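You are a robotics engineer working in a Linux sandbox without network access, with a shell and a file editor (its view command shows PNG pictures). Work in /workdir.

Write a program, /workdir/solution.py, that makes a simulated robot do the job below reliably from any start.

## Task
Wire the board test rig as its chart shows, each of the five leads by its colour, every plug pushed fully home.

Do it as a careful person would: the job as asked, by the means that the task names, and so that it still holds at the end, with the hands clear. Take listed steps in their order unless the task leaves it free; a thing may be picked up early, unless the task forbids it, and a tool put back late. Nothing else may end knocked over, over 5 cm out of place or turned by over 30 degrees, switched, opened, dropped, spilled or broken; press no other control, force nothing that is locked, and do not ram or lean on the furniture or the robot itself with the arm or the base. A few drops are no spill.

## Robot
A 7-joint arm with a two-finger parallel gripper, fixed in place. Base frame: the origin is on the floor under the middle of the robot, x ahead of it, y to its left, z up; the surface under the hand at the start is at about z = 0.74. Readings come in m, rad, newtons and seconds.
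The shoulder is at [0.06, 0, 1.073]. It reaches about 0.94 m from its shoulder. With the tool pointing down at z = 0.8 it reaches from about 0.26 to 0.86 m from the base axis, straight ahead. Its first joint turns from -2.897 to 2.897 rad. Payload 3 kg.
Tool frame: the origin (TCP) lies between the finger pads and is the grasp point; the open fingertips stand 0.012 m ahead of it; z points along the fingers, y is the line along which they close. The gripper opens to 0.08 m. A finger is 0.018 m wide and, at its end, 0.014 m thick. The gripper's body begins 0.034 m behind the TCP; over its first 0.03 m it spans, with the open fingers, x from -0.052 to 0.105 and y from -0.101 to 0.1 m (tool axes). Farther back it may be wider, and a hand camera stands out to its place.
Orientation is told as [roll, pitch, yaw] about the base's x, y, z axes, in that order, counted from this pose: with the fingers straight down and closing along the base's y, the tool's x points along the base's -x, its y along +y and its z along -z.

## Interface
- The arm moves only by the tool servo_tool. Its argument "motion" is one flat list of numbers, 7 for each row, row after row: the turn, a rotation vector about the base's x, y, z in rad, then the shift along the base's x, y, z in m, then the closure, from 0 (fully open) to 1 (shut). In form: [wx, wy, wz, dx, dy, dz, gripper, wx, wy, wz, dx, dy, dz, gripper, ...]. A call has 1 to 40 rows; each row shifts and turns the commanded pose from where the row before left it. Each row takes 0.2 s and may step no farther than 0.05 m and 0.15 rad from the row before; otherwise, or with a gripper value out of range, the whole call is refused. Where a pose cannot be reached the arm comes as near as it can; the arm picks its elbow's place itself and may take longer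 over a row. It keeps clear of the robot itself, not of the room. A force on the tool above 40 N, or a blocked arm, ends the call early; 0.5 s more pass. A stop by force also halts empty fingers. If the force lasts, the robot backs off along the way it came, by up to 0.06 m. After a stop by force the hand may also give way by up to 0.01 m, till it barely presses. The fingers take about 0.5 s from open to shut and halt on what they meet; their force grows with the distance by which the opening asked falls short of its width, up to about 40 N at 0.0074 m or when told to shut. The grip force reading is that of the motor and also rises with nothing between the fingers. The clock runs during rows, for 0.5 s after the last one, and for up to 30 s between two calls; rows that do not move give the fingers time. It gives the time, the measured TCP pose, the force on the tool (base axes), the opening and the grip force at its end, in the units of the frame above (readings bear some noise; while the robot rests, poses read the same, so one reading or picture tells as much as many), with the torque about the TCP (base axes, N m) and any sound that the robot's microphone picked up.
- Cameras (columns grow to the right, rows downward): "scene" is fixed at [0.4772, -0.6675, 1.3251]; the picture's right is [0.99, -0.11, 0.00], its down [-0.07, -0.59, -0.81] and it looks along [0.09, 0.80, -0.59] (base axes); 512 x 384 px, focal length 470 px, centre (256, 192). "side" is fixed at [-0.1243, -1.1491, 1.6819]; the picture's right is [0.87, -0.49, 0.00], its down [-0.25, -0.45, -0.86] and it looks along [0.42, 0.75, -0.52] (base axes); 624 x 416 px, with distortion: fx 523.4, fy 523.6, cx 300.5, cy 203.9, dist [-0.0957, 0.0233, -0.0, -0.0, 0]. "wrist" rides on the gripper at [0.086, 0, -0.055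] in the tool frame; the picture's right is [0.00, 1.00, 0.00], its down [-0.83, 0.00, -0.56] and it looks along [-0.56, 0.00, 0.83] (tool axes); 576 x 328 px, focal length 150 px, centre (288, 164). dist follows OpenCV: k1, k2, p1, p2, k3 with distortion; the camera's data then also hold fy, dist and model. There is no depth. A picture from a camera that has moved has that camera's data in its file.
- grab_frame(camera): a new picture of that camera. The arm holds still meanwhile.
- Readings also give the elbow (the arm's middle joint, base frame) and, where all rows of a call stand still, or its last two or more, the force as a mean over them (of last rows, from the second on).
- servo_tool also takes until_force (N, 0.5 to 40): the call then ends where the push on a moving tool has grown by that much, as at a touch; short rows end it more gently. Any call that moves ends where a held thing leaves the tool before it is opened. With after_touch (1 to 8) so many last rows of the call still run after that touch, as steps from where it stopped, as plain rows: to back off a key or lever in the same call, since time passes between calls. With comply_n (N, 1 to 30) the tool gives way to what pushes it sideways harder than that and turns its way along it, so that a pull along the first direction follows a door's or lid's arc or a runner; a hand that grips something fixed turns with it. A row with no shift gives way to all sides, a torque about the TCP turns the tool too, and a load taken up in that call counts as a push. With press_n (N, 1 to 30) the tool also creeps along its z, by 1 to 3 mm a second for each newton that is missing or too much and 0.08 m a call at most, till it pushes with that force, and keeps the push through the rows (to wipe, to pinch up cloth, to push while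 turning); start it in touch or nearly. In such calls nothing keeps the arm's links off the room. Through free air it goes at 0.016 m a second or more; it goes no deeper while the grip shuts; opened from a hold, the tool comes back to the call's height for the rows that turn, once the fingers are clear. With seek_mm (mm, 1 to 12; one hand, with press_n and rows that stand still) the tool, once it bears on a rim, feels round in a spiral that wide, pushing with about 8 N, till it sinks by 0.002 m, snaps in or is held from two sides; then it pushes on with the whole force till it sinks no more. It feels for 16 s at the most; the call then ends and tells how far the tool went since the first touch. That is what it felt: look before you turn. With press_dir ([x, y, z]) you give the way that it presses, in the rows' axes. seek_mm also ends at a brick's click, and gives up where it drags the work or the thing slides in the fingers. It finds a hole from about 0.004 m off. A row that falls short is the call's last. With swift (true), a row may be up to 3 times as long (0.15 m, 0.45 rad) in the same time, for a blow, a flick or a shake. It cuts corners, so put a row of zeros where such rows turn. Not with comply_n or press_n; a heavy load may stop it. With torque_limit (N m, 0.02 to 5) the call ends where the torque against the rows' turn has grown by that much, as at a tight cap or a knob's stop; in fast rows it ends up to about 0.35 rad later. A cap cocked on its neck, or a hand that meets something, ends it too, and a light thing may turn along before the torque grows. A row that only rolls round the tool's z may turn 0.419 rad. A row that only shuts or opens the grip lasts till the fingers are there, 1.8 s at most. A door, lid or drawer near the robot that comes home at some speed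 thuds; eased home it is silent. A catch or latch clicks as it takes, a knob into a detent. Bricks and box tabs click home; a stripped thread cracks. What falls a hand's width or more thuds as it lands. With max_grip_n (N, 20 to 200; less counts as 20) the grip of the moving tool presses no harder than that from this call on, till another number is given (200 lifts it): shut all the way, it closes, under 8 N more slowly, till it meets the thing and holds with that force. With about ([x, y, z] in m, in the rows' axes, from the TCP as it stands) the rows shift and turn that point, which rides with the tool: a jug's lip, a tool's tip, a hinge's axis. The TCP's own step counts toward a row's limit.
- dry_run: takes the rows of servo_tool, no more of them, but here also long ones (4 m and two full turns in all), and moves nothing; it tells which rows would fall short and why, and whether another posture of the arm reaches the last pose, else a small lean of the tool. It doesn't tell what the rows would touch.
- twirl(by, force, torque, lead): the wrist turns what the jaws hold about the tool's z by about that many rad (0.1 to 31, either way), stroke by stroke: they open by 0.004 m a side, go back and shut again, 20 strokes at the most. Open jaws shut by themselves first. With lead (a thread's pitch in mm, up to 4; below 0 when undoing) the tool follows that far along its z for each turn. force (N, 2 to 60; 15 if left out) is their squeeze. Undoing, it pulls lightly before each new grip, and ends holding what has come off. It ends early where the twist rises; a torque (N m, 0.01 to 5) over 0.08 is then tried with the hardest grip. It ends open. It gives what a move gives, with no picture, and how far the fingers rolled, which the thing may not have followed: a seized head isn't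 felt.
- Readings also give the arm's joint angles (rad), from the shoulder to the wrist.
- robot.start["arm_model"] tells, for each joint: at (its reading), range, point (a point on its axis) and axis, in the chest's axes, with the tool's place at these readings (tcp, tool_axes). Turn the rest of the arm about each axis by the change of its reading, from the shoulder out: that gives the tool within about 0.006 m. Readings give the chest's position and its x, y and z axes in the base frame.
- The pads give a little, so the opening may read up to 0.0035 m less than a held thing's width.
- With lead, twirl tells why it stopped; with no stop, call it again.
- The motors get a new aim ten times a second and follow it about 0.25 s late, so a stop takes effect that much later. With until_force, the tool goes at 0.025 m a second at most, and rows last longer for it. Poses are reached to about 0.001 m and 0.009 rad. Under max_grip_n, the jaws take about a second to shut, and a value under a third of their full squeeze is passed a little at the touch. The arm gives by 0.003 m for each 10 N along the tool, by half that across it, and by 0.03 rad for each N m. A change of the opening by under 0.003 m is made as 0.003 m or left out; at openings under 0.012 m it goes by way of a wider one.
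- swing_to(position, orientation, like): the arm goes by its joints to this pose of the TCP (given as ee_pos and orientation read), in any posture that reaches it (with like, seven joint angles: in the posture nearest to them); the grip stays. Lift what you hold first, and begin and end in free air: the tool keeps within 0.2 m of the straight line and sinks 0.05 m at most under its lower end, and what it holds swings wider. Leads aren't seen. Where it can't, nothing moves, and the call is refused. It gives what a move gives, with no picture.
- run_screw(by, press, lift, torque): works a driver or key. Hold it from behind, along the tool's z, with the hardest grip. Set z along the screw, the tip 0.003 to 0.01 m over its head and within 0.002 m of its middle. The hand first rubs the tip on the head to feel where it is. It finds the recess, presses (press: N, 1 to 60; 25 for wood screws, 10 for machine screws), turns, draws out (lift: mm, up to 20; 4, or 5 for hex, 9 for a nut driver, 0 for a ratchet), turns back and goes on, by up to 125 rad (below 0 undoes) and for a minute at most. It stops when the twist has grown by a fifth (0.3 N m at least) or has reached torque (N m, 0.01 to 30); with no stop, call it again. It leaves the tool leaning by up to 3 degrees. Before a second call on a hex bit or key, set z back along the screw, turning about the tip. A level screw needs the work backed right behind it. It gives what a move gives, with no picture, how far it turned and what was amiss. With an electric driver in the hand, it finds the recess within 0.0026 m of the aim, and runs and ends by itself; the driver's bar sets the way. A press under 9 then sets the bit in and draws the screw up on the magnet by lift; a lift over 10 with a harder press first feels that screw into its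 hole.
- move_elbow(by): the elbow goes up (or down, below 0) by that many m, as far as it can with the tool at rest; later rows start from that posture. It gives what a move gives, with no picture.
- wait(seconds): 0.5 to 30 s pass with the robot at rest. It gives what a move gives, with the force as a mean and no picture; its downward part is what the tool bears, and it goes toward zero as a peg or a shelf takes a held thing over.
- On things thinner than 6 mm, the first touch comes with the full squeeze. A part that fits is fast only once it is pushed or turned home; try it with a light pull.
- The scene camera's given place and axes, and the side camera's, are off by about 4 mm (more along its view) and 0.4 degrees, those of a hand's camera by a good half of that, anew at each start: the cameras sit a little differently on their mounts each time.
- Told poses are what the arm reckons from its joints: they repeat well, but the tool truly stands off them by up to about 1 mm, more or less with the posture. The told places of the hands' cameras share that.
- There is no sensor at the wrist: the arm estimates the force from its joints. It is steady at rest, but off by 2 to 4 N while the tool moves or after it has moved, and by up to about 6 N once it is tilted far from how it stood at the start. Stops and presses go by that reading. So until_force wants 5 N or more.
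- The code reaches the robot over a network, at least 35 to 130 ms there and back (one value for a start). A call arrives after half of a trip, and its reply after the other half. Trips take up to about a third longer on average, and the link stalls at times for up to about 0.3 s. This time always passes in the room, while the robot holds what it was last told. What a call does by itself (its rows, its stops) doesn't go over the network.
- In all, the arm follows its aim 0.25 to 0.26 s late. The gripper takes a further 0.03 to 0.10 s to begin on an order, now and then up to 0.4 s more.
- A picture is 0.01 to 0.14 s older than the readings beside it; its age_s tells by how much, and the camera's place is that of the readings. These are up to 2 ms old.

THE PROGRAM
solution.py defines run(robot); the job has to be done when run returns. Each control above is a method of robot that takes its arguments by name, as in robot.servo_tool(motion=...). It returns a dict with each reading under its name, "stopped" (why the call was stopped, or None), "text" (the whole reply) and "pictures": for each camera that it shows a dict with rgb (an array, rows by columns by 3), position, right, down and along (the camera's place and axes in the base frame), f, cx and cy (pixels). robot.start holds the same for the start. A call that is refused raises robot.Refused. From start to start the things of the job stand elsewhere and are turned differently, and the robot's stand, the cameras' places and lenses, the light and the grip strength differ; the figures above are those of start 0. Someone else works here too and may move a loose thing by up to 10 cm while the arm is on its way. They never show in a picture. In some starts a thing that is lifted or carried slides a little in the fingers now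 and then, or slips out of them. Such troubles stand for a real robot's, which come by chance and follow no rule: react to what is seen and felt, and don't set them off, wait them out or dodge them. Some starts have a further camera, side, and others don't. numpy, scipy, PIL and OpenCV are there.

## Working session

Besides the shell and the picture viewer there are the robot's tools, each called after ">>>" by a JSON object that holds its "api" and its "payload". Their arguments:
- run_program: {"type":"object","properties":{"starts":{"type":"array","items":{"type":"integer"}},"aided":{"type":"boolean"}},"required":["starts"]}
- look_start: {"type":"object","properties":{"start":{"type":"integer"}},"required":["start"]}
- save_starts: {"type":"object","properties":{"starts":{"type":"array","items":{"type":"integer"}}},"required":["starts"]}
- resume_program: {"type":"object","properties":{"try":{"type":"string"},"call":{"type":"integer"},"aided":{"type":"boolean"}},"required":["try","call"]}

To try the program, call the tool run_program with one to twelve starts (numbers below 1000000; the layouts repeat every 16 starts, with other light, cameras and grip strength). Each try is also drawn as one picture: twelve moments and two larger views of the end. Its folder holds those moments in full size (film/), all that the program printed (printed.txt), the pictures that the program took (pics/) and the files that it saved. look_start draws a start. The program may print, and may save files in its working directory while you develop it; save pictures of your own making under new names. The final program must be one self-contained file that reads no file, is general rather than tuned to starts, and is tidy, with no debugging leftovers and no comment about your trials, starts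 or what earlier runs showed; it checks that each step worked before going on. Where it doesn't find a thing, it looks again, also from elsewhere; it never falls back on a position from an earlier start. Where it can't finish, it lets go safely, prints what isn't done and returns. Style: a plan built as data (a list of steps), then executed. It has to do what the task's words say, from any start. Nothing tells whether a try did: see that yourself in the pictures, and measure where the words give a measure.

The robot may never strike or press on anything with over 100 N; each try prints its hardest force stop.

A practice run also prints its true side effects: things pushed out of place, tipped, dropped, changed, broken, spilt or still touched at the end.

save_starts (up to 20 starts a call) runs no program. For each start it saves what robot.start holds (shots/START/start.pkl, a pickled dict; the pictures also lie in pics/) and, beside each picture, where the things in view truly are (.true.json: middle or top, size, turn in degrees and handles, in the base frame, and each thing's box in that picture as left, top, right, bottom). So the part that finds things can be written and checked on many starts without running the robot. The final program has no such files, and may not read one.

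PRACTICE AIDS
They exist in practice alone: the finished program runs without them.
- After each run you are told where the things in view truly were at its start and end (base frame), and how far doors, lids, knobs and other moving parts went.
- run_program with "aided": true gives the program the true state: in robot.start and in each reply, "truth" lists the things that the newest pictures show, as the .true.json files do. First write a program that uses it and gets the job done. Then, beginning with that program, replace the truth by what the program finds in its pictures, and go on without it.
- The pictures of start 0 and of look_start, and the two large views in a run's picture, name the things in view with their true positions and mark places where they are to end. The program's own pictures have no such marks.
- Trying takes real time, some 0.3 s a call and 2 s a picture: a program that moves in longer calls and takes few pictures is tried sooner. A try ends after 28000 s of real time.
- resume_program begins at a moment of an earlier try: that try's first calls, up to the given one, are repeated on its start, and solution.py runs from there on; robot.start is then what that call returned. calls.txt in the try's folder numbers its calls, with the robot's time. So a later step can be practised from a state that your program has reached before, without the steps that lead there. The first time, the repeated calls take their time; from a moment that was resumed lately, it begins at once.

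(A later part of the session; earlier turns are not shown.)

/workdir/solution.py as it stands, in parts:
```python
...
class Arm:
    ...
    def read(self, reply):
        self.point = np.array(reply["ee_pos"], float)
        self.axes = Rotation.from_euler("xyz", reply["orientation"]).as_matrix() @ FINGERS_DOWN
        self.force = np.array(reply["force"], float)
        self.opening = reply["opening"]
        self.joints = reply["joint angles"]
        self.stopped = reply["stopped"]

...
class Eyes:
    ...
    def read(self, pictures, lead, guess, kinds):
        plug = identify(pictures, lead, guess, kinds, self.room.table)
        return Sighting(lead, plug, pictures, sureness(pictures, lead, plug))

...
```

```bash
cd /workdir && sed -n 900,1380p solution.py
```

```text
    rows, columns = np.meshgrid(*[span(-18, 18, cell)] * 2, indexing="ij")
    along = np.abs(rows * math.cos(angle) + columns * math.sin(angle))
    across = np.abs(columns * math.cos(angle) - rows * math.sin(angle))
    core, edges, flanks = across < 2.5, (across >= 2.5) & (across < 6), (across > 9) & (across < 13)
    parts = [(part & (along < 11)).astype(np.float32) for part in (core, edges, flanks)]
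    return sum(weight * part / part.sum() for weight, part in zip((0.2, 0.8, -0.5), parts))


def thick_spots(pictures, lead, room, count=5):
    """The likeliest places of the lead's plugs, each as (middle, bearing of its length)."""
    cell, angles = 2.0, np.radians(np.arange(0, 180, 15))
    rows, columns = (span(low / MM, high / MM, cell) * MM for low, high in zip(WORK_AREA.low[:2], WORK_AREA.high[:2]))
    back, left, _ = room.row.axes.T
    filters = [bar_filter(angle, cell) for angle in angles]
    spots = []
    for height in (0.007, 0.017, 0.028, 0.04, 0.052, 0.065, 0.08):
        points = plane(room.row.foot + UP * height, back, left, rows, columns)
        image = sweep(pictures, lead, points)
        answers = np.array([cv2.filter2D(image, -1, kernel) for kernel in filters])
        best = answers.max(axis=0)
        peaks = (best > 0.25) & (best == ndimage.maximum_filter(best, 9))
        spots += zip(best[peaks], points[peaks], room.row.yaw + angles[answers[:, peaks].argmax(axis=0)])
    kept = []
    for _, middle, yaw in sorted(spots, key=lambda spot: -spot[0]):
        if all(np.linalg.norm((middle - other) * (1, 1, 0.5)) > 0.018 for other, _ in kept):
            kept.append((middle, yaw))
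    return kept[:count]


def soft_quads(pixels, quads):
    """How much each of the convex quadrangles covers each pixel, with blurred edges."""
    sides = np.roll(quads, -1, axis=1) - quads
    normals = sides[..., ::-1] * (-1, 1) / (np.linalg.norm(sides, axis=-1, keepdims=True) + 1e-9)
    normals *= np.sign(np.einsum("qd,qd->q", quads[:, 2] - quads[:, 0], normals[:, 0]) + 1e-12)[:, None, None]
    inside = normals @ pixels.T - np.einsum("qsd,qsd->qs", normals, quads)[..., None]
    steps = 0.5 + 0.5 * np.tanh(inside / (2 * EDGE_BLUR))
    return np.maximum(steps[:, :2] + steps[:, 2:] - 1, 0).prod(axis=1)


def plug_parts(plug, view, pixels):
    """How much the body's three visible faces, the cable's end and the pin cover each pixel, and the faces' normals."""
    length, width, height = plug.kind.body
    half, middle = np.array([length, width, height]) / 2, np.array([-length / 2, 0.0, 0.0])
    eye = (view.place - plug.shoulder) @ plug.axes
    facing = np.diag(np.where(eye > middle, 1.0, -1.0))
    ring = np.array([(-1, -1), (-1, 1), (1, 1), (1, -1)])
    quads = [middle + (facing[k] + ring @ np.eye(3)[[k - 1, k - 2]]) * half for k in range(3)]
    shown = [abs(eye[k] - middle[k]) > half[k] for k in range(3)]
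    across = unit([0.0, eye[2], -eye[1]])
    pin = np.abs(across[1:]) @ plug.kind.pin[1:] / 2 if plug.kind.name != "banana" else plug.kind.pin[1] / 2
    for (near, wide), (far, narrow) in (((-length, 0.003), (-length - 0.008, 0.0025)),
                                        ((-length - 0.008, 0.0019), (-length - 0.02, 0.0019)),
                                        ((0.0, pin), (plug.kind.pin[0], pin))):
        quads.append([across * radius + (x, 0, 0)
                      for x, radius in ((near, -wide), (near, wide), (far, narrow), (far, -narrow))])
    cover = soft_quads(pixels, view.project(plug.shoulder + np.array(quads) @ plug.axes.T))
    faces = cover[:3] * np.array(shown)[:, None]
    free = np.maximum(1 - faces.sum(axis=0), 0)
    return np.vstack([faces, (cover[3] + cover[4]) * free, cover[5] * free]), facing @ plug.axes.T


class Evidence:
    """The pixels round a plug in some pictures, and how well a pose of the plug explains them."""

    def __init__(self, pictures, lead, plug, radius=0.014, reach=0.021, anywhere=False):
        self.lead, self.patches = lead, []
        for picture in pictures:
            view = picture.view
            likeness, known = picture.likeness(lead)
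            known = view.room > 0 if anywhere else known
            mask = np.zeros(known.shape, np.uint8)
            for point in (plug.middle + plug.axes[:, 0] * ahead for ahead in np.linspace(-reach, reach, 8)):
                depth = (point - view.place) @ view.axes[2]
                if depth > 0.03:
                    centre = tuple(int(x) for x in view.project(point).round())
                    cv2.circle(mask, centre, math.ceil(radius * view.focal / depth), 1, -1)
            hidden = picture.any_of(other for other in all_but(lead) if other.colour not in (DARK, WHITE)) > 0.6
            rows, columns = np.nonzero(mask & known & ~hidden)
            if len(rows) > 0.3 * mask.sum() > 0:
                self.patches.append((view, np.stack([columns, rows], -1).astype(float), likeness[rows, columns]))

    def misses(self, plug):
        """What is left of each pixel when every part of the plug is given the shade that suits it best."""
        left = []
        for view, pixels, values in self.patches:
            parts, normals = plug_parts(plug, view, pixels)
            if self.lead.colour == WHITE:
                usual = np.array([*np.clip(normals[:, 2] * 1.2, 0.0, 0.9), 0.6, 0.3, 0.0])
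                firmness = np.array([3.0, 3.0, 3.0, 10.0, 1.0, 30.0])
            else:
                usual, firmness = np.array([0.95, 0.95, 0.95, 0.9, 0.0, 0.0]), np.array([30.0, 30, 30, 60, 20, 30])
            parts = np.vstack([parts, 1 - parts.sum(axis=0)])
            shades = np.linalg.solve(parts @ parts.T + np.diag(firmness), parts @ values + firmness * usual)
            left += [values - shades @ parts, np.sqrt(firmness) * (shades - usual)]
        return np.concatenate(left)

    def score(self, plug):
        """The share of the pictures' variation that this pose explains."""
        total = sum(((values - values.mean()) ** 2).sum() for _, _, values in self.patches)
        return 1 - (self.misses(plug) ** 2).sum() / max(total, 1.0) if self.patches else -1.0

    def fit(self, make, start, leeway):
        """The best plug make(x) for numbers x near start; leeway tells how far each may stray."""
        def residuals(x):
            return np.concatenate([self.misses(make(start + x * leeway)), 0.5 * x])

        if not self.patches:
            return make(start)
        found = least_squares(residuals, np.zeros(len(start)), loss="soft_l1", f_scale=0.25, max_nfev=25,
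                              ftol=1e-4, xtol=1e-3)
        return make(start + found.x * leeway)


def fit_free(evidence, plug):
    """The pose near this one that explains the evidence best."""
    return evidence.fit(lambda x: Plug.about(plug.kind, x[:3], *x[3:]),
                        np.array([*plug.middle, plug.yaw, plug.dip, plug.roll]), np.array([0.01] * 3 + [0.4] * 3))


def fit_lying(evidence, plug, table):
    """The same for a plug that lies flat on the bench."""
    height = table + plug.kind.body[2] / 2
    return evidence.fit(lambda x: Plug.about(plug.kind, (x[0], x[1], height), x[2]),
                        np.array([*plug.middle[:2], plug.yaw]), np.array([0.01, 0.01, 0.4]))


def read_plug(evidence, guesses, table):
    """The best fit from any of the guesses, flat on the bench if that serves as well."""
    free = max((fit_free(evidence, guess) for guess in guesses), key=evidence.score)
    lying = max((fit_lying(evidence, replace(free, kind=kind), table) for kind in {guess.kind for guess in guesses}),
                key=evidence.score)
    plug = lying if evidence.score(lying) > evidence.score(free) - 0.025 else free
    alike = 4 if plug.kind.name == "banana" else 2
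    return replace(plug, roll=wrap(alike * plug.roll) / alike)


def sureness(pictures, lead, plug):
    """How well a plug explains the pixels round it, or those close beside it where other things lie near."""
    close = Evidence(pictures, lead, plug, plug.kind.body[1] / 2 + 0.0045, 0.013)
    return max(Evidence(pictures, lead, plug).score(plug), close.score(plug))


def identify(pictures, lead, guess, kinds, table):
    """The best reading of a guessed plug, of any of the kinds and either way round."""
    plug = fit_free(Evidence(pictures, lead, guess, 0.017), guess)
    for _ in range(3):
        guesses = [Plug.about(kind, plug.middle, *angles) for kind in kinds
                   for angles in ((plug.yaw, plug.dip), (plug.yaw + math.pi, -plug.dip))]
        plug = read_plug(Evidence(pictures, lead, plug), guesses, table)
        if np.linalg.norm(plug.middle - guesses[0].middle) < 0.003:
            break
    return plug


def looks_home(pictures, lead, seat):
    """Whether the clearest of the pictures shows the plug's rear end where it is when the plug is home."""
    out = -seat.axes[:, 0]
    views = [Evidence([picture], lead, seat.shifted(out * 0.011), 0.01, 0.012, anywhere=True) for picture in pictures]
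    score, stands_out = max(((evidence.score(seat.shifted(out * by)), by)
                             for evidence in views for by in span(-0.003, 0.012, 0.0005)), default=(0.0, 0.0))
    return score > 0.5 and stands_out < (0.0013 if seat.kind.name == "banana" else 0.0023)


def trace_cable(pictures, lead, part, length, table):
    """Follow the cable in 3-D from the rear of a plug. Gives points a STRIDE apart."""
    bends = np.array(list(itertools.product((-0.3, -0.15, 0.0, 0.15, 0.3), repeat=2)))
    steps = np.column_stack([np.ones(len(bends)), bends])
    steps *= STRIDE / np.linalg.norm(steps, axis=1, keepdims=True)
    rear = -part.kind.body[0]
    paths, scores = np.array([[part.point(rear + STRIDE), part.point(rear)]]), np.zeros(1)
    for _ in range(round(length / STRIDE)):
        ahead = paths[:, -1] - paths[:, -2]
        left = np.cross(UP + (0.01, 0.0, 0.0), ahead)
        frame = np.stack([ahead, left, np.cross(ahead, left)], 1)
        points = paths[:, -1:] + steps @ (frame / np.linalg.norm(frame, axis=-1, keepdims=True))
        points[..., 2] = np.maximum(points[..., 2], table + CABLE.body[2] / 2)
        totals = (scores[:, None] + sweep(pictures, lead, points) - 0.8 * (bends ** 2).sum(axis=1)).ravel()
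        points, order = points.reshape(-1, 3), np.argsort(-totals)
        _, distinct = np.unique((points[order] / 0.0015).round(), axis=0, return_index=True)
        kept = order[np.sort(distinct)[:200]]
        paths, scores = np.concatenate([paths[kept // len(bends)], points[kept, None]], 1), totals[kept]
    return paths[0, 1:]


def cable_pieces(pictures, lead, path):
    """The well-seen, fairly level pieces of a traced cable, each as (how far along it lies, piece)."""
    seen = sweep(pictures, lead, path[None])[0]
    backs = {k: unit(path[k - 2] - path[k + 2]) for k in range(3, len(path) - 2) if seen[k - 2:k + 3].min() > 0.25}
    return [(k * STRIDE, Plug.about(CABLE, path[k], bearing(back))) for k, back in backs.items() if abs(back[2]) < 0.7]


def covered_length(pictures, lead, plug, path):
    """How far behind the plug's shoulder another lead last lies across it or its cable's end; 0 if none does."""
    corners = np.vstack([plug.shoulder, path])
    lengths = np.concatenate([[0.0], plug.kind.body[0] + STRIDE * np.arange(len(path))])
    marks = span(0.002, 0.13, MM)
    points = np.stack([np.interp(marks, lengths, axis) for axis in corners.T], -1)[None]
    lasts = []
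    for picture in pictures:
        own = picture.view.sample(picture.likeness(lead)[0], points)[0]
        other = picture.view.sample(picture.any_of(all_but(lead)), points)[0]
        lasts.append(marks[(other > 0.55) & (own < 0.45)].max(initial=0.0))
    return float(np.median(lasts))


# ---------------------------------------------------------------- looking over the bench

OVERVIEWS = (
    [((-80, left, 0), 0, 22) for left in (-390, -230, -70, 90)],
    [((depth, left, 0), side, 25) for left, side in ((-420, 40), (-220, -30), (-20, 30), (200, -30))
     for depth in (-20, -230)])
SURE, LIKELY, FAINT = 0.66, 0.45, 0.3


@dataclass(frozen=True)
class Sighting:
    """A plug, or a piece of cable that lies behind (m) its plug, with the pictures that show it and how surely.

    Covered tells how much of the lead's end (m) would have to be drawn out from under another lead.
    A piece with a skew is given as it will lie once the closing fingers have turned it by that much.
    """
    lead: Lead
    part: Plug
    pictures: list = ()
    score: float = 0.0
    behind: float = 0.0
    covered: float = 0.0
    tangled: bool = False
    skew: float = 0.0

    @property
    def jaws(self):
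        """How far the fingers have to be open to go round the part."""
        return max(self.part.kind.body[1] + 0.009, 0.016) + 0.015 * abs(self.skew)


class Eyes:
    """Finds plugs with the wrist camera, and remembers the newest pictures of the bench."""

    def __init__(self, arm, room):
        self.arm, self.room = arm, room
        self.wide = []

    def pictures(self, sights, distance, floor):
        """Pictures of (target, side, slant) in turn, as far as the arm can take them."""
        self.arm.width = FULL_OPENING
        views = [look_at(self.arm, self.room, target, self.room.row.yaw + rad(side), rad(slant), distance, floor)
                 for target, side, slant in sights]
        return [Picture(view, self.room) for view in views if view]

    def look_closely(self, target):
        near = self.pictures([(target, -45, 30), (target, 0, 8), (target, 45, 30)], 0.2, 0.12)
        return near if len(near) > 1 else near + self.wide

    def is_loose(self, plug):
        """Whether this is neither a plug in its socket nor a socket's coloured ring."""
        sockets = [self.room.seat((name, socket)) for name, model in INSTRUMENTS.items() for socket in model.sockets]
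        return (all(np.linalg.norm(plug.middle - seat.middle) > 0.014 for seat in self.room.seated.values())
                and all(np.linalg.norm(plug.middle - seat.shoulder) > 0.011 for seat in sockets))

    def read(self, pictures, lead, guess, kinds):
        plug = identify(pictures, lead, guess, kinds, self.room.table)
        return Sighting(lead, plug, pictures, sureness(pictures, lead, plug))

    def distinct(self, sightings, least):
        """The sightings that may be loose plugs, the surest first and each plug once."""
        kept = []
        for seen in sorted(sightings, key=lambda seen: -seen.score):
            if seen.score > least and self.is_loose(seen.part) and all(
                    np.linalg.norm(seen.part.middle - other.part.middle) > 0.009 for other in kept):
                kept.append(seen)
        return kept

    def overview(self, lead, kind, sights, least):
        """Take new pictures of the whole bench. Gives the likeliest of the lead's plugs in them."""
        sights = [(self.room.row.point(place), side, slant) for place, side, slant in sights]
        if np.linalg.norm(sights[0][0] - self.arm.point) > np.linalg.norm(sights[-1][0] - self.arm.point):
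            sights.reverse()
        pictures = self.pictures(sights, 0.28, 0.19)
        if len(pictures) < 2:
            raise Trouble("there is no way to look over the bench")
        self.wide = pictures
        sightings = [self.read(self.wide, lead, Plug.about(kind, middle, yaw), [kind])
                     for middle, yaw in thick_spots(self.wide, lead, self.room)]
        return [seen.part for seen in self.distinct(sightings, least)[:4]]

    def find(self, lead):
        """The lead's loose plugs, the nearest to the rig first. If none is seen for sure, the likeliest."""
        kinds = [self.room.seat(end).kind for end in lead.ends if end not in self.room.seated]
        found, sure, least = [], [], FAINT if len(kinds) == 2 else LIKELY
        for sights in OVERVIEWS:
            guesses = self.overview(lead, kinds[0], sights, least)
            while guesses and len(sure) < len(kinds):
                guesses.sort(key=lambda guess, first=guesses[0]: np.linalg.norm(guess.middle - first.middle) > 0.07)
                group = [guess for guess in guesses[:len(kinds) - len(sure)]
                         if np.linalg.norm(guess.middle - guesses[0].middle) <= 0.07]
                del guesses[:len(group)]
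                near = self.look_closely(np.mean([guess.middle for guess in group], axis=0))
                found += [self.read(near, lead, guess, set(kinds)) for guess in group]
                sure = self.distinct(found, SURE)
            if sure:
                break
        plugs = sorted(sure or self.distinct(found, least)[:1], key=lambda seen: self.room.gap(seen.part.middle))
        return [replace(seen, covered=covered_length(seen.pictures, lead, seen.part, self.trace(seen)),
                        tangled=self.is_tangled(seen)) for seen in plugs]

    def trace(self, seen):
        return trace_cable(seen.pictures + self.wide, seen.lead, seen.part, 0.55 * seen.lead.length, self.room.table)

    def cable_behind(self, seen):
        """Pieces of cable that lead to this plug, to be pinched squarely or askew."""
        return [replace(seen, part=Plug.about(CABLE, piece.middle, piece.yaw + skew), skew=skew,
                        behind=along + seen.part.kind.body[0])
                for along, piece in cable_pieces(seen.pictures + self.wide, seen.lead, self.trace(seen))[::2]
                for skew in np.radians((0, 45, -45))]

    def confirm(self, seen):
        """Look at the plug from just above it. Gives its pose, if it still lies where it was seen."""
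        picture = Picture(self.arm.look(), self.room)
        alone = sureness([picture], seen.lead, seen.part)
        if Evidence([picture], seen.lead, seen.part).patches and alone < 0.55 * seen.score:
            raise Trouble("the plug is no longer where it was")
        return read_plug(Evidence([*seen.pictures, picture], seen.lead, seen.part), [seen.part], self.room.table)

    def clutter(self, pictures, points, plug, leads=CHART.values()):
        """Which of the points (a 2-D array) all the pictures show as taken by these leads, this plug aside."""
        least, count = 1.0, 0
        for picture in pictures:
            view = picture.view
            shown = view.sample(picture.bench.astype(np.float32), points) > 0.7
            shown &= ~Box.around(plug).is_hit(view.place, points - view.place, 0.002)
            value = view.sample(picture.any_of(leads), points)
            least, count = np.minimum(least, np.where(shown, value, 1.0)), count + shown
        return (least > 0.45) & (count >= 2)

    def in_fingers_way(self, grasp):
        """How many square millimetres of other leads lie where the fingers would come down and close."""
        plug, pose = grasp.part, grasp.pose
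        ahead, left = heading(pose.yaw), pose.axes[:, 1]
        corners = pose.point + np.array([(x, 0, z) for x in (-0.009, 0.009) for z in (0.012, -0.02)]) @ pose.axes.T
        lowest = corners[corners[:, 2].argmin()]
        lying = Plug.about(CABLE, plug.middle, plug.yaw - grasp.skew) if grasp.skew else plug
        beside = span(plug.kind.body[1] / 2 + 0.003, grasp.jaws / 2 + 0.015, MM)
        area = 0
        for height in (0.002, 0.007, 0.014, 0.024):
            rise = self.room.table + height + 0.003 - lowest[2]
            if rise > 0:
                level = [(corner - pose.point) @ ahead for corner in corners if corner[2] < lowest[2] + rise]
                along = span(min(level) - min(rise, 0.005), max(level) + min(rise, 0.005), MM)
                origin = np.array([*pose.point[:2], self.room.table + height])
                points = plane(origin, ahead, left, along, np.concatenate([-beside, beside]))
                area = max(area, int(self.clutter(grasp.pictures, points, lying).sum()))
        return area

    def is_tangled(self, seen):
        """Whether more of the plug's own lead lies round its front, and might be lifted with it."""
        plug = seen.part
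        (length, width, height), pin = plug.kind.body, plug.kind.pin[0]
        whole = replace(plug, shoulder=plug.point(pin), kind=replace(plug.kind, body=(length + pin, width, height)))
        ahead, beside = span(-0.7 * length, pin + 0.006, MM), span(-width / 2 - 0.009, width / 2 + 0.009, MM)
        planes = (plane(plug.shoulder + UP * rise, plug.axes[:, 0], heading(plug.yaw + math.pi / 2), ahead, beside)
                  for rise in (-0.003, 0.002, 0.007))
        return any(self.clutter(seen.pictures, points, whole, [seen.lead]).sum() > 9 for points in planes)

    def is_fenced_in(self, seen):
        """Whether a finished lead hangs between the part and the open bench, where the fingers would hook it."""
        leads = [lead for lead in CHART.values() if all(end in self.room.seated for end in lead.ends)]
        foot = np.array([*seen.part.middle[:2], self.room.table])
        points = plane(foot, -self.room.row.axes[:, 0], UP, span(0.0, 0.14, 0.0015), span(0.02, 0.11, 0.0015))
        return bool(leads) and self.clutter(seen.pictures, points, seen.part, leads).sum() > 1

    def crowding(self, seen, depths, lefts):
        """For a grid of places (mm, in the row's axes), the share of the bench round them that other leads take."""
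        row, cell = self.room.row, 2
        points = plane(row.foot + UP * 0.003, *row.axes.T[:2], span(-400, 0, cell) * MM, span(-600, 400, cell) * MM)
        taken = self.clutter(self.wide, points, seen.part, all_but(seen.lead))
        share = ndimage.gaussian_filter(taken.astype(float), 25 / cell)
        return share[np.ix_((np.array(depths) + 400) // cell, (np.array(lefts) + 600) // cell)]

    def bench_free(self, place, plug):
        """Whether no lead, the given plug aside, lies round this place."""
        points = plane(place.middle * (1, 1, 0) + UP * (self.room.table + 0.003), place.axes[:, 0], place.axes[:, 1],
                       span(-0.026, 0.03, 0.002), span(-0.03, 0.03, 0.002))
        return self.clutter(self.wide, points, plug).sum() < 4

    def doubtful(self, ends):
        """Those of these neighbouring sockets in which the plug is not seen to be home."""
        upright = self.room.seated[ends[0]].dip > 0
        target = np.mean([self.room.seated[end].middle for end in ends], axis=0)
        doubtful, pictures = ends, []
        for sides in ((-30, 30), (0,)):
            if doubtful:
                pictures += self.pictures([(target, side, 62 if upright else 25) for side in sides], 0.17, 0.15)
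                doubtful = [end for end in doubtful if not looks_home(pictures, LEAD_IN[end], self.room.seated[end])]
        return doubtful


# ---------------------------------------------------------------- handling plugs

TIP_GAP = 0.0012
OVER_CABLES = 0.0045
HOVER = 0.04
SNAG_FORCE = 14
PROBES = sorted(((1.6 * column, 1.8 * row + 0.9 * (column % 2)) for column in range(-2, 3) for row in range(-3, 3)),
                key=lambda probe: math.hypot(1.7 * probe[0], probe[1] + 0.4))[:18]


def fingertip_drop(tilt):
    """How far the fingers reach below the grasp point."""
    return 0.012 * math.cos(tilt) + 0.009 * abs(math.sin(tilt))


def fingertips(pose):
    """The height of the fingers' lowest edge."""
    return pose.point[2] - fingertip_drop(pose.tilt)


def wrist_twist(pose):
    """How far the wrist is turned from the middle of its range."""
    return abs(pose.yaw - bearing(pose.point) - rad(45))


def hold_on(kind, slope, back, tip_gap=TIP_GAP):
    """The hold (degrees, mm) that takes a lying plug with the fingertips tip_gap over the bench."""
    tilt = rad(min(slope, 180 - slope))
    return Hold.of(rad(slope), back * MM, fingertip_drop(tilt) + tip_gap - kind.body[2] / 2)


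def working_holds(kind):
    """Holds in which a plug can be pushed home, the best first."""
    if kind.name == "banana":
        return [hold_on(kind, 47, back) for back in (20, 24)]
    return [hold_on(kind, slope, back) for back in (15, 19) for slope in (180, 165)]


def shifting_holds(kind):
    """Holds that serve to lay a plug, or a piece of cable, elsewhere."""
    if kind == CABLE:
        return [hold_on(kind, slope, 8, -0.003) for slope in (180, 0)]
    return ([hold_on(kind, slope, back) for back in (14, 21, 6) for slope in (180, 0, 20, 160)]
            + [hold_on(kind, slope, back, OVER_CABLES) for back in (14, 19, 7) for slope in (180, 0)])


def as_felt(part, kinds, opening):
    """The plug of one of these kinds that fits the fingers' opening, or None. A banana plug may be held on edge."""
    for kind in kinds if part.kind != CABLE else ():
        flat = Plug.about(kind, part.middle, part.yaw, part.dip)
        if abs(opening - flat.width) < 0.0008:
            return flat
        on_edge = replace(flat, roll=math.pi / 4)
        if kind.name == "banana" and flat.width < opening < on_edge.width + 0.0005:
            return on_edge
    return None


def standing_off(seat, gap):
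    """The plug drawn back from its seat until its tip is gap before the socket."""
    return seat.shifted(-seat.axes[:, 0] * (seat.kind.pin[0] + gap))


def approach_gap(end):
    return 0.03 if INSTRUMENTS[end[0]].size[2] > 60 else 0.015


def shows_snap(push):
    """Whether a push, as pairs of (how far the plug stands out, force), has the jump of a pin past its catch."""
    return any(short < 0.0085 and force > 8.5 and short - later > 0.003 and then < max(force + 2.5, 15.5)
               for (short, force), (later, then) in itertools.combinations(push, 2))


@dataclass(frozen=True)
class Grasp(Sighting):
    """A hold on a part of a lead that was seen."""
    hold: Hold = None

    @property
    def pose(self):
        return self.hold.pose_for(self.part)

    @property
    def cargo(self):
```

```bash
cd /workdir && sed -n 1380,1925p solution.py
```

```text
    def cargo(self):
        return cargo_points(self.hold, self.part.kind)

    @property
    def frees(self):
        """Whether the lead's end can be drawn out from under another lead by this grasp."""
        return 0 < self.covered < self.behind - 0.015


class Planner:
    """Chooses grasps, ways and places that the hand has room for and the arm can reach."""

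    def __init__(self, arm, room, eyes):
        self.arm, self.room, self.eyes = arm, room, eyes
        self.tried, self.parked, self.blocked = [], [], Counter()

    def fits(self, grasp):
        return min(self.room.clearance(grasp.pose.shifted(UP * rise), grasp.jaws) for rise in (0, HOVER)) > 0.003

    def is_cornered(self, seen):
        """Whether the plug lies so hard by an instrument that the hand has little or no room to take it."""
        holds = working_holds if self.room.gap(seen.part.middle) < 0.045 else shifting_holds
        return not any(self.fits(Grasp(**vars(seen), hold=hold)) for hold in holds(seen.part.kind))

    def note_try(self, grasp):
        self.tried.append(replace(grasp, pictures=()))

    def times_tried(self, grasp):
        """How often the fingers have gone for this lead at this very spot."""
        radius = 0.025 if grasp.part.kind == CABLE else 0.006
        return sum(other.lead == grasp.lead and np.linalg.norm(other.pose.point - grasp.pose.point) < radius
                   for other in self.tried if (other.part.kind == CABLE) == (grasp.part.kind == CABLE))

    def way_to(self, grasp):
        hover = grasp.pose.shifted(UP * HOVER)
        return find_way(self.arm, self.room, hover, grasp.jaws, 0.15, after=[grasp.pose])

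    def seats_for(self, end, hold, roll):
        """Poses for the plug in its socket that leave the hand room, the best first."""
        upright = self.room.seat(end).dip > 0
        rated = []
        for swivel in np.radians((0, 15, -15, 30, -30, 45, -45, 60, -60) if upright else (0,)):
            seat = replace(self.room.seat(end, swivel), roll=roll)
            gap = min(self.room.clearance(hold.pose_for(plug), seat.width + 0.005)
                      for plug in (seat, standing_off(seat, 0.01)))
            if gap > -0.001:
                rated.append((min(gap, 0.004) - 0.002 * abs(swivel), seat))
        return [seat for _, seat in sorted(rated, key=lambda pair: -pair[0])]

    def approach(self, end, seat, hold):
        """The last poses before a socket. Where a plug was blocked, they come in low from a side, to sweep it clear."""
        far, near = standing_off(seat, approach_gap(end)), standing_off(seat, 0.004)
        sides = np.roll(np.radians((0, -70, 180)), 1 - self.blocked[end]) if self.blocked[end] else ()
        for side in sides:
            aside = turn(seat.axes[:, 0] * side) @ self.room.row.axes[:, 1] * -0.022
            poses = [hold.pose_for(plug) for plug in (far.shifted(aside), near.shifted(aside), near)]
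            if self.room.way_clear(poses, seat.width, cargo_points(hold, seat.kind), 0.001):
                return poses
        return [hold.pose_for(far)]

    def carry(self, grasp, end, before=()):
        """A seat and the way to it, from the last of the poses before or else from where the tool is; or None."""
        start, hold = before[-1] if before else self.arm.aim, grasp.hold
        for seat in self.seats_for(end, hold, grasp.part.roll):
            goal, *sweep = self.approach(end, seat, hold)
            over_others = np.linalg.norm(goal.point - start.point) > 0.25 and grasp.lead.length > 0.4 and seat.dip > 0
            way = find_way(self.arm, self.room, goal, seat.width, 0.16 if over_others else 0.04, grasp.cargo,
                           before, sweep + [hold.pose_for(seat.shifted(seat.axes[:, 0] * 0.012))])
            if way:
                return seat, way + sweep
        return None

    def working_grasp(self, plugs, ends):
        """A grasp in which a plug can be both picked up and pushed home in one of the sockets, or None."""
        for seen, end in itertools.product(plugs, ends):
            if seen.part.kind != self.room.seat(end).kind or seen.score < (0.82 if seen.part.dip > 0.1 else SURE):
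                continue
            for hold in working_holds(seen.part.kind):
                grasp = Grasp(**vars(seen), hold=hold)
                if self.fits(grasp) and self.eyes.in_fingers_way(grasp) < 10 and self.times_tried(grasp) < 2:
                    way = self.way_to(grasp)
                    if way and self.carry(grasp, end, way + [grasp.pose]):
                        return grasp
        return None

    def shifting_grasp(self, plugs):
        """The grasp, on a plug or else on its cable, that meets the least of other leads and lifts none; or None."""
        rated = []
        for seen in plugs + [piece for seen in plugs for piece in self.eyes.cable_behind(seen)]:
            for rank, hold in enumerate(shifting_holds(seen.part.kind)):
                grasp = Grasp(**vars(seen), hold=hold)
                if self.fits(grasp):
                    twist = max(0.0, wrist_twist(grasp.pose) - rad(90))
                    cost = self.eyes.in_fingers_way(grasp) + 0.6 * rank + 5 * twist + 80 * self.times_tried(grasp)
                    cost += 200 * (any(plug.covered for plug in plugs) and not grasp.frees)
                    cost += 40 + 400 * seen.behind if seen.part.kind == CABLE else 70 * (seen.score < SURE)
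                    cost += 15 * abs(seen.skew) + 30 * seen.tangled - 100 * min(self.room.gap(seen.part.middle), 0.12)
                    rated.append((cost, grasp))
        for cost, grasp in sorted(rated, key=lambda pair: pair[0]):
            if not self.eyes.is_fenced_in(grasp) and self.way_to(grasp):
                return grasp
        return None

    def is_handy(self, place):
        """Whether a plug that is laid there can be picked up for its socket, even if its cable turns it a little."""
        for by in np.radians((0, -35, 35)):
            pose = working_holds(place.kind)[0].pose_for(Plug.about(place.kind, place.middle, place.yaw + by))
            outward = math.cos(pose.yaw - bearing(pose.point)) * math.sin(pose.tilt)
            wrist = np.linalg.norm(pose.point[:2]) - 0.2 * outward
            if not (wrist_twist(pose) < rad(150) and 0.42 < wrist < 0.78
                    and self.room.gap(pose.point + HAND_BODY @ pose.axes.T) > 0.02):
                return False
        return True

    def parking_places(self, grasp, near, urge):
        """Poses on the free bench for the held part that leave its plug handy, the best first.

        Urge weighs the distance from near against that from where the part lay.
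        A cable turns its plug to point away from the lead's other end, and a plug trails behind a dragged cable.
        """
        part, trailing = grasp.part, np.clip(grasp.behind - 0.015, 0.0, 0.11)
        anchors = [self.room.seated[end].point(-0.06) for end in grasp.lead.ends if end in self.room.seated]
        used = [place for lead, place in self.parked if lead == grasp.lead]
        reach = grasp.lead.length - max(grasp.behind, 0.025) - 0.075
        grid, rated = (range(-300, -80, 30), range(-510, 331, 30)), []
        for (depth, left), crowding in zip(itertools.product(*grid), self.eyes.crowding(grasp, *grid).ravel()):
            middle = self.room.row.point((depth, left, 0)) + UP * part.kind.body[2] / 2
            remote = 0.7 * (np.linalg.norm(middle - part.middle) + urge * np.linalg.norm(middle - near)) + 2 * crowding
            remote += 2 * grasp.frees * max(0.0, grasp.covered + 0.05 - (part.middle - middle) @ heading(part.yaw))
            remote += 2 * (part.kind == CABLE and not grasp.frees) * max(0.0, grasp.behind + 0.07 + depth * MM)
            remote += 0.2 * sum(np.linalg.norm(middle - place) < 0.05 for place in used)
            for swing in np.radians(range(-150, 181, 30)):
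                yaw = part.yaw + swing
                if all(np.linalg.norm(middle - heading(yaw) * 0.05 - anchor) < reach for anchor in anchors):
                    strain = 0.04 * sum(abs(wrap(bearing(middle - anchor) - yaw)) for anchor in anchors)
                    strain += 0.06 * abs(swing) + trailing * abs(wrap(bearing(part.middle - middle) - yaw))
                    rated.append((remote + strain, middle, yaw))
        for _, middle, yaw in sorted(rated, key=lambda entry: entry[0]):
            plug = Plug.about(part.kind, middle + heading(yaw) * trailing, yaw)
            if self.is_handy(plug) and self.eyes.bench_free(plug, part):
                yield Plug.about(part.kind, middle, yaw)

    def way_to_park(self, grasp, near, urge):
        """The way on which the held part is laid down on a free place of the bench."""
        for place in itertools.islice(self.parking_places(grasp, near, urge), 60):
            goal = replace(grasp.hold.pose_for(place), yaw=grasp.pose.yaw + place.yaw - grasp.part.yaw)
            goal = goal.shifted(UP * max(0.0, self.room.table + OVER_CABLES + MM - fingertips(goal)))
            if self.room.clearance(goal, replace(grasp, skew=0.0).jaws) > 0.003:
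                over, floor = goal.shifted(UP * 0.01), 0.0 if grasp.frees else 0.05
                way = find_way(self.arm, self.room, over, self.arm.opening, floor, grasp.cargo, after=[goal])
                if way:
                    self.parked.append((grasp.lead, place.middle))
                    return way + [goal]
        raise Trouble("there is no free place to lay the plug")

    def way_to_spread(self, grasp):
        """The way on which a lead, held by one plug, is lifted clear and then trailed across the free bench."""
        arm, row, lefts = self.arm, self.room.row, range(-330, 211, 30)
        crowding = self.eyes.crowding(grasp, (-250, -200, -150), lefts).mean(axis=0)
        here = (arm.point - row.foot) @ row.axes[:, 1] / MM
        spans = sorted((crowding[min(first, last):max(first, last) + 1].mean() + 1e-4 * abs(lefts[first] - here),
                        lefts[first], lefts[last])
                       for first, last in itertools.permutations(range(len(lefts)), 2) if abs(first - last) == 6)
        tilt, height = grasp.hold.pose_for(replace(grasp.part, dip=0.0)).tilt, min(grasp.lead.length, 0.42) / MM
        for _, first, last in spans:
            top = Pose(row.point((-220, first, height)), arm.aim.yaw, tilt)
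            low = replace(top, point=row.point((-220, last, 90)))
            way = find_way(arm, self.room, top, arm.opening, 0.0, grasp.cargo, after=[low])
            if way:
                return way + [low]
        raise Trouble("there is no way to lift the lead")


class Wiring:
    """The steps of the job, and the skills that they are made of."""

    def __init__(self, robot):
        self.arm = Arm(robot)
        self.room = self.eyes = self.planner = self.held = None
        self.verified, self.strained = set(), set()
        self.fruitless_picks = 0

    def plugs_in(self):
        return len(self.room.seated) if self.room else 0

    def seated_ends(self, lead):
        return [end for end in lead.ends if end in self.room.seated]

    def note_strain(self):
        """After a stop by force, note the plugs that may have been pulled at: those near, and the held lead's."""
        if self.room and self.arm.stopped:
            self.strained.update(end for end, seat in self.room.seated.items()
                                 if np.linalg.norm(seat.middle - self.arm.point) < 0.2
                                 or self.held and end in self.held.lead.ends)

    def lower_beside(self, goal, tip_gap):
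        """Bring the open fingers down to goal. Gives whether they got there without meeting anything."""
        arm, table = self.arm, self.room.table
        goal = goal.shifted(UP * max(0.0, table + tip_gap - fingertips(goal)))
        arm.go(goal.shifted(UP * HOVER))
        arm.go(goal.shifted(UP * 0.015), step=0.01)
        arm.settle(goal.shifted(UP * 0.008))
        if fingertips(goal) < table + 0.003:
            for _ in range(2):
                arm.move(goal.shifted(-UP * 0.006), step=0.0012, until_force=5)
                free = fingertips(arm.pose) < table + 0.0025
                if free:
                    break
            arm.settle(goal.at_height(arm.point[2] + tip_gap - 0.0004))
        else:
            free = arm.move(goal, step=0.002, until_force=6)
            arm.settle(goal if free else goal.at_height(arm.point[2] + 0.001))
        return free

    def pick_up(self, grasp):
        """Grip the part and note how it sits in the fingers. Gives whether it is a plug that is held squarely."""
        arm, lead, part = self.arm, grasp.lead, grasp.part
        way = self.planner.way_to(grasp)
        if not way:
            raise Trouble("there is no way to the plug")
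        self.planner.note_try(grasp)
        arm.width = grasp.jaws + 0.004 * (part.middle[2] - self.room.table > part.kind.body[2] / 2 + 0.001)
        arm.go(*way)
        if part.kind != CABLE:
            part = self.eyes.confirm(grasp)
        self.fruitless_picks += 1
        free = self.lower_beside(grasp.hold.pose_for(part), 0.0005 if part.kind == CABLE else TIP_GAP)
        if not free:
            self.planner.note_try(grasp)
        if fingertips(arm.pose) > part.middle[2] + part.kind.body[2] / 2 - 0.002:
            raise Trouble("the fingers did not get down beside the plug")
        arm.grip(0.0)
        if not arm.is_holding():
            raise Trouble("the fingers closed on nothing")
        felt = as_felt(part, [self.room.seat(end).kind for end in lead.ends], arm.opening)
        self.held = replace(grasp, part=felt or part, hold=grasp.hold.as_gripped(arm, felt or part))
        return bool(free and felt)

    def carry(self, way):
        """Take the held part along the way; a snag or a slip ends it."""
        arm = self.arm
        arrived = arm.move(*way, step=0.015, swing=0.08, until_force=SNAG_FORCE)
        if not arm.is_holding():
            raise Trouble("the plug slipped out of the fingers")
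        if not arrived:
            raise Trouble("the lead snagged" if arm.stopped else "the arm fell short of its goal")

    def let_go(self, retreat):
        self.arm.grip(self.arm.opening + 0.006)
        self.held = None
        self.arm.go(self.arm.aim.shifted(retreat * 0.03), step=0.008)
        self.arm.go(self.arm.aim.shifted(retreat * 0.03 + UP * 0.02), step=0.015)

    def lay_down(self, near, urge=0.4):
        """Lay the held part on the bench, so that its plug can be taken for its socket."""
        *way, goal = self.planner.way_to_park(self.held, near, urge)
        self.carry(way)
        self.arm.move(goal, step=0.004, until_force=6)
        self.let_go(UP)

    def press_in(self, seat, hold, limit):
        """Push the plug along the socket's axis with up to limit (N), and ease off again.

        Gives how far the plug then stands out from its seat, and whether it was felt to snap in.
        """
        arm, along = self.arm, seat.axes[:, 0]
        home, idle = hold.pose_for(seat).point, arm.force
        short, force, push = (home - arm.point) @ along, 0.0, []
        for _ in range(25):
            arm.nudge(along * np.clip((limit + 2 - force) / 3000, 0.0007, 0.003))
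            before, short, force = short, (home - arm.point) @ along, (idle - arm.force) @ along
            push.append((short, force))
            missed = force > 9 and short > (0.008 if before - short < 0.0003 else 0.0115)
            if missed and seat.kind.name == "banana" or force > limit or short < -0.004 or arm.stopped:
                break
        arm.ease_off(force)
        return short, shows_snap(push)

    def feel_in(self, seat, hold):
        """Feel for the socket and push the pin into it. Gives what that push gave."""
        for left, above in PROBES:
            trial = seat.shifted(seat.axes @ (0.0, left * MM, above * MM))
            self.arm.settle(hold.pose_for(standing_off(trial, 0.003)))
            short, snapped = self.press_in(trial, hold, 21)
            if seat.kind.pin[0] - short > min(seat.kind.pin[0] - 0.002, 0.0065):
                return short, snapped
            self.arm.go(hold.pose_for(standing_off(trial, 0.003)), step=0.005)
        self.arm.go(hold.pose_for(standing_off(seat, 0.012)), step=0.005)
        raise Trouble("the plug did not go in")

    def push_home(self, end, seat, hold, short=0.0, snapped=True):
        """With the fingers round a plug whose pin is in its socket, take hold anew and push till it goes no farther.

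        A banana plug that stops without a snap may have a cable under it, and is drawn out again.
        """
        arm, along = self.arm, seat.axes[:, 0]
        self.held = None
        self.room.seated.pop(end, None)
        for pushes in range(1, 6):
            before = max(short, 0.0)
            plug = seat.shifted(-along * before)
            arm.grip(seat.width + 0.005)
            arm.go(arm.aim.shifted(along * ((hold.pose_for(plug).point - arm.point) @ along - 0.003)), step=0.005)
            arm.grip(0.0)
            if not arm.is_holding():
                self.strained.update(LEAD_IN[end].ends)
                raise Trouble("the plug is not in its socket")
            gripped = hold.as_gripped(arm, plug)
            short, snaps = self.press_in(seat, gripped, 26)
            snapped |= snaps
            if before - max(short, 0.0) < 0.0008 and short > -0.002:
                break
        blocked = seat.kind.name == "banana" and not snapped
        self.planner.blocked[end] += blocked
        if short > 0.003 or blocked and self.planner.blocked[end] < 5:
            arm.go(gripped.pose_for(standing_off(seat, 0.012)), step=0.004)
            self.held = Grasp(LEAD_IN[end], seat, hold=gripped)
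            raise Trouble("the plug stuck on its way in")
        self.room.seated[end] = seat
        self.strained.discard(end)
        if pushes > 2 or short > 0.0012 or blocked:
            self.strained.add(end)
        self.fruitless_picks = 0
        self.let_go(-arm.axes[:, 2])

    def insert(self, ends):
        """Take the held plug to one of these sockets and push it home. Gives whether there was a way to one."""
        hold = self.held.hold
        for end in ends:
            carry = self.room.seat(end).kind == self.held.part.kind and self.planner.carry(self.held, end)
            if carry:
                seat, way = carry
                self.carry(way)
                self.push_home(end, seat, hold, *self.feel_in(seat, hold))
                return True
        return False

    def return_to(self, end):
        """Bring the open fingers round the plug that should be in this socket. Gives its seat and the hold."""
        arm, room = self.arm, self.room
        before = room.seated.pop(end)
        hold = working_holds(before.kind)[0]
        seats = self.planner.seats_for(end, hold, before.roll)
        room.seated[end] = before
        arm.width = before.width + 0.005
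        for seat in sorted(seats, key=lambda seat: abs(wrap(seat.yaw - before.yaw))):
            goal = hold.pose_for(seat.shifted(-seat.axes[:, 0] * 0.003))
            way = find_way(arm, room, goal.shifted(-goal.axes[:, 2] * 0.04), arm.width, 0.15, after=[goal])
            if way:
                arm.go(*way)
                arm.go(goal, step=0.003, until_force=12)
                return seat, hold
        raise Trouble("there is no way to the plug")

    def unplug(self, end):
        """Draw the plug out of this socket and keep hold of it."""
        arm = self.arm
        seat, hold = self.return_to(end)
        del self.room.seated[end]
        arm.grip(0.0)
        if not arm.is_holding():
            raise Trouble("the plug is not in its socket")
        self.held = Grasp(LEAD_IN[end], seat, hold=hold.as_gripped(arm, seat))
        arm.go(self.held.hold.pose_for(standing_off(seat, approach_gap(end))), step=0.004)

    def lay_out(self, lead):
        """Free a plug that is hidden, hemmed in or twisted: lift its lead by the other end and lay it out anew."""
        seated = self.seated_ends(lead)
        if not seated:
            raise Trouble("neither plug of the lead was found where the fingers can take it")
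        self.fruitless_picks = 0
        self.unplug(seated[0])
        self.carry(self.planner.way_to_spread(self.held))
        self.held = replace(self.held, part=self.held.hold.plug_at(self.arm.aim, self.held.part.kind))
        self.lay_down(self.held.part.middle)

    def find(self, lead):
        if self.arm.is_wound_up():
            self.stand_clear()
        return self.eyes.find(lead)

    def shift_loose_plugs(self, lead, is_astray, place, urge):
        """While a loose plug of the lead is astray, lay it near this place (mm, in the row's axes)."""
        while len(self.seated_ends(lead)) < 2 and self.fruitless_picks < 4:
            grasp = self.planner.shifting_grasp([seen for seen in self.find(lead) if is_astray(seen.part.middle)])
            if not grasp:
                break
            self.pick_up(grasp)
            self.lay_down(self.room.row.point(place), urge)

    def in_front_of(self, point):
        return self.room.row.point((-130, (point - self.room.row.foot) @ self.room.row.axes[:, 1] / MM, 0))

    def back_off(self):
        """Draw the hand a little away from whatever it is near, on the freest way."""
        arm, out = self.arm, -self.room.row.axes[:, 0]

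        def freedom(direction):
            return sum(min(0.008, self.room.clearance(arm.aim.shifted(direction * by), arm.width))
                       for by in (0.01, 0.02, 0.03, 0.04))

        directions = sorted((-arm.axes[:, 2], UP, unit(UP + out), unit(0.3 * UP + out)), key=freedom, reverse=True)
        goals = [Pose(arm.aim.point + direction * 0.04, arm.aim.yaw + swing, arm.aim.tilt + lean)
                 for direction in directions for swing, lean in ((0, 0), (0, 0.2), (0, -0.2), (0.3, 0), (-0.3, 0))]
        arm.move(next((goal for goal in goals if arm.can_reach(goal)), goals[0]), step=0.008, until_force=12)

    def recover(self):
        """Lay whatever is held back near its place, and take the open hand up and back to its first posture."""
        arm = self.arm
        self.note_strain()
        if self.held and arm.is_holding():
            try:
                self.lay_down(self.held.part.middle)
            except Trouble:
                arm.move(arm.aim.at_height(self.room.table + fingertip_drop(arm.aim.tilt) + 0.004), until_force=8)
        self.held = None
        arm.grip(max(arm.opening + 0.006, 0.016))
        if self.room:
            self.back_off()
        self.stand_clear()

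    # the steps that a plan is made of

    def survey(self):
        if not self.room:
            self.room = survey(self.arm)
            self.eyes = Eyes(self.arm, self.room)
            self.planner = Planner(self.arm, self.room, self.eyes)

    def connect(self, colour, *which):
        """Push the lead's loose plugs home in these of its two sockets; two alike go in this order."""
        lead, shifts = CHART[colour], 0
        for moves in itertools.count():
            open_ends = [lead.ends[k] for k in which if lead.ends[k] not in self.room.seated]
            ends = list({self.room.seat(end).kind: end for end in reversed(open_ends)}.values())[::-1]
            if not ends:
                return
            if moves == 12:
                raise Trouble("the plug does not stay where it can be taken")
            plugs = self.find(lead)
            cornered = [seen for seen in plugs if self.planner.is_cornered(seen)]
            first = self.planner.shifting_grasp(cornered) if shifts < 2 and self.fruitless_picks < 3 else None
            free = not first and (shifts > 1 or not any(seen.covered for seen in plugs))
            single = [seen for seen in plugs if shifts > 3 or not seen.tangled]
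            working = self.planner.working_grasp(single, ends) if free else None
            grasp = first or working or (shifts < 5 and self.planner.shifting_grasp(plugs))
            if not grasp or self.fruitless_picks > 6 and self.seated_ends(lead):
                self.lay_out(lead)
                shifts = 0
            elif self.pick_up(grasp) and working and self.insert(ends):
                shifts = 0
            else:
                self.lay_down(self.in_front_of(self.room.seat(ends[0]).shoulder))
                shifts += 1

    def connect_last(self, colour):
        """Finish the lead that is strung across other sockets, once all the other plugs are in."""
        if all(len(self.seated_ends(other)) == 2 for other in all_but(CHART[colour])):
            self.connect(colour, 0, 1)

    def draw_out(self, colour, gap, place):
        """Take the lead's loose plugs a gap (m) away from the instruments, where other leads are going to hang."""
        self.shift_loose_plugs(CHART[colour], lambda point: self.room.gap(point) < gap, place, urge=0.8)

    def set_aside(self, colour, place):
        """Lay the lead's loose plug near this place, out of the other leads' way."""
        near = self.room.row.point(place)
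        self.shift_loose_plugs(CHART[colour], lambda point: np.linalg.norm(point - near) > 0.13, place, urge=2.5)

    def inspect(self, instrument):
        """Look at the plugs in an instrument's sockets. Push again those that were pulled at or are not seen home."""
        self.verified = {end for end in self.verified if end[0] != instrument}
        for upright in (False, True):
            ends = [end for end, seat in self.room.seated.items() if (end[0], seat.dip > 0) == (instrument, upright)]
            doubtful = self.eyes.doubtful(ends) if ends else []
            for end in [end for end in ends if end in doubtful or end in self.strained]:
                self.strained.discard(end)
                self.push_home(end, *self.return_to(end))
            self.verified.update(ends)

    def stand_clear(self):
        """Take the hand up and away from the rig, into the posture in which the arm began.

        Where the joints allow no straight way, the hand works itself up into free air and swings from there.
        """
        arm = self.arm
        for free_air in (0.3, 0.25, 0.22, 0.2, 0.18, 0.16, 0.13, 0.1):
            way = find_way(arm, self.room, REST, arm.width, 0.2) if self.room else [REST]
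            if way and arm.move(*way):
                arm.swing_to(REST)
                return
            if not way and arm.point[2] > TABLE_Z + free_air and arm.swing_to(REST):
                return
            self.note_strain()
            if self.room:
                self.back_off()


# ---------------------------------------------------------------- the plan

REST = Pose(np.array([0.48, 0.0, 1.02]), 0.0)
ATTEMPTS, ROUNDS = 6, 6
INSPECTION = [("inspect", instrument) for instrument in ("hub", "tester", "board", "meter", "supply")]
PLAN = [
    ("survey",),
    ("connect", "black", 0),
    ("draw_out", "black", 0.07, (-130, -50, 0)),
    ("connect", "red", 0, 1),
    ("inspect", "meter"),
    ("set_aside", "black", (-220, 90, 0)),
    ("connect", "yellow", 1, 0),
    ("draw_out", "white", 0.11, (-190, -340, 0)),
    ("connect", "blue", 0, 1),
    ("connect", "white", 0, 1),
    *INSPECTION,
    ("connect_last", "black"),
    *INSPECTION,
    ("stand_clear",),
]


def carry_out(job, step):
    """Do one step of the plan, starting it anew after a trouble."""
    name, *arguments = step
    job.fruitless_picks = 0
    for _ in range(ATTEMPTS):
        try:
            return getattr(job, name)(*arguments)
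        except (Trouble, job.arm.robot.Refused, ValueError) as trouble:
            print(f"Trouble in step {step}: {trouble}")
            job.recover()


def run(robot):
    job = Wiring(robot)
    for rounds_left in reversed(range(ROUNDS)):
        for step in PLAN:
            before = job.plugs_in()
            carry_out(job, step)
            if not job.room or (rounds_left and job.plugs_in() < before):
                job.verified.clear()
                break
        missing = [f"{lead.name} lead in {' '.join(end)}" for end, lead in LEAD_IN.items() if end not in job.verified]
        if not missing:
            break
    print("Not done: " + "; ".join(missing) if missing else "All ten plugs are home.")
```

```bash
cd /workdir && cp solution.py solution_060.py && python3 - <<'E'
import ast,re,collections
src=open('solution.py').read()
t=ast.parse(src)
defs=set()
for n in ast.walk(t):
    if isinstance(n,(ast.FunctionDef,ast.ClassDef)): defs.add(n.name)
    elif isinstance(n,(ast.Import,ast.ImportFrom)):
        for a in n.names: defs.add((a.asname or a.name).split('.')[0])
for n in t.body:
    if isinstance(n,ast.Assign):
        for x in ast.walk(n):
            if isinstance(x,ast.Name) and isinstance(x.ctx,ast.Store): defs.add(x.id)
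for d in sorted(defs):
    if len(re.findall(r'\b'+d+r'\b',src))<2: print('unused',d)
# unused locals
for f in ast.walk(t):
    if isinstance(f,ast.FunctionDef):
        st={x.id for x in ast.walk(f) if isinstance(x,ast.Name) and isinstance(x.ctx,ast.Store)}|{a.arg for a in f.args.args}
        ld={x.id for x in ast.walk(f) if isinstance(x,ast.Name) and isinstance(x.ctx,ast.Load)}
        u=st-ld-{'_','self','cls'}
        if u: print(f.name,u)
E
cat chk.py
```

```text
unused run
import sys,numpy as np
# usage: chk.py "start: x y z; ..." in the order red,red,yellow,yellow,black,black,white wide,white small,blue wide,blue small (mm)
T={'-':(684,378,766),'+':(684,302,766),'A':(683,219,787),'COM':(683,190,787),'BAT+':(691,78,779),'BAT-':(691,40,779),'USB':(662,-12,753),'OUT':(673,-113,753),'IN':(672,-157,753),'5V':(673,-235,754)}
for arg in sys.argv[1:]:
    name,rest=arg.split(':'); P=np.array([[float(x) for x in p.split()] for p in rest.split(';')])
    lab=[]
    for k,(a,b) in enumerate((('+','A'),('BAT+','COM'),('-','BAT-'))):
        lab+=[a,b] if P[2*k,2]<P[2*k+1,2] else [b,a]
    lab+=['5V','IN','OUT','USB']
    Q=np.array([T[l] for l in lab],float); best=None
    for yaw in (0,45):
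        c,s=np.cos(np.radians(yaw)),np.sin(np.radians(yaw)); R=np.array([[c,-s,0],[s,c,0],[0,0,1]])
        d=P@R-Q; up=Q[:,2]>770; off=np.array([d[up,0].mean(),d[:,1].mean(),0]); d-=off
        if best is None or abs(d).sum()<abs(best).sum(): best=d
    print(name,'out:',' '.join(f"{l} {(d[2] if T[l][2]>770 else -d[0]):.1f}" for l,d in zip(lab,best)),'| max side %.1f'%abs(best[:,1]).max())
```

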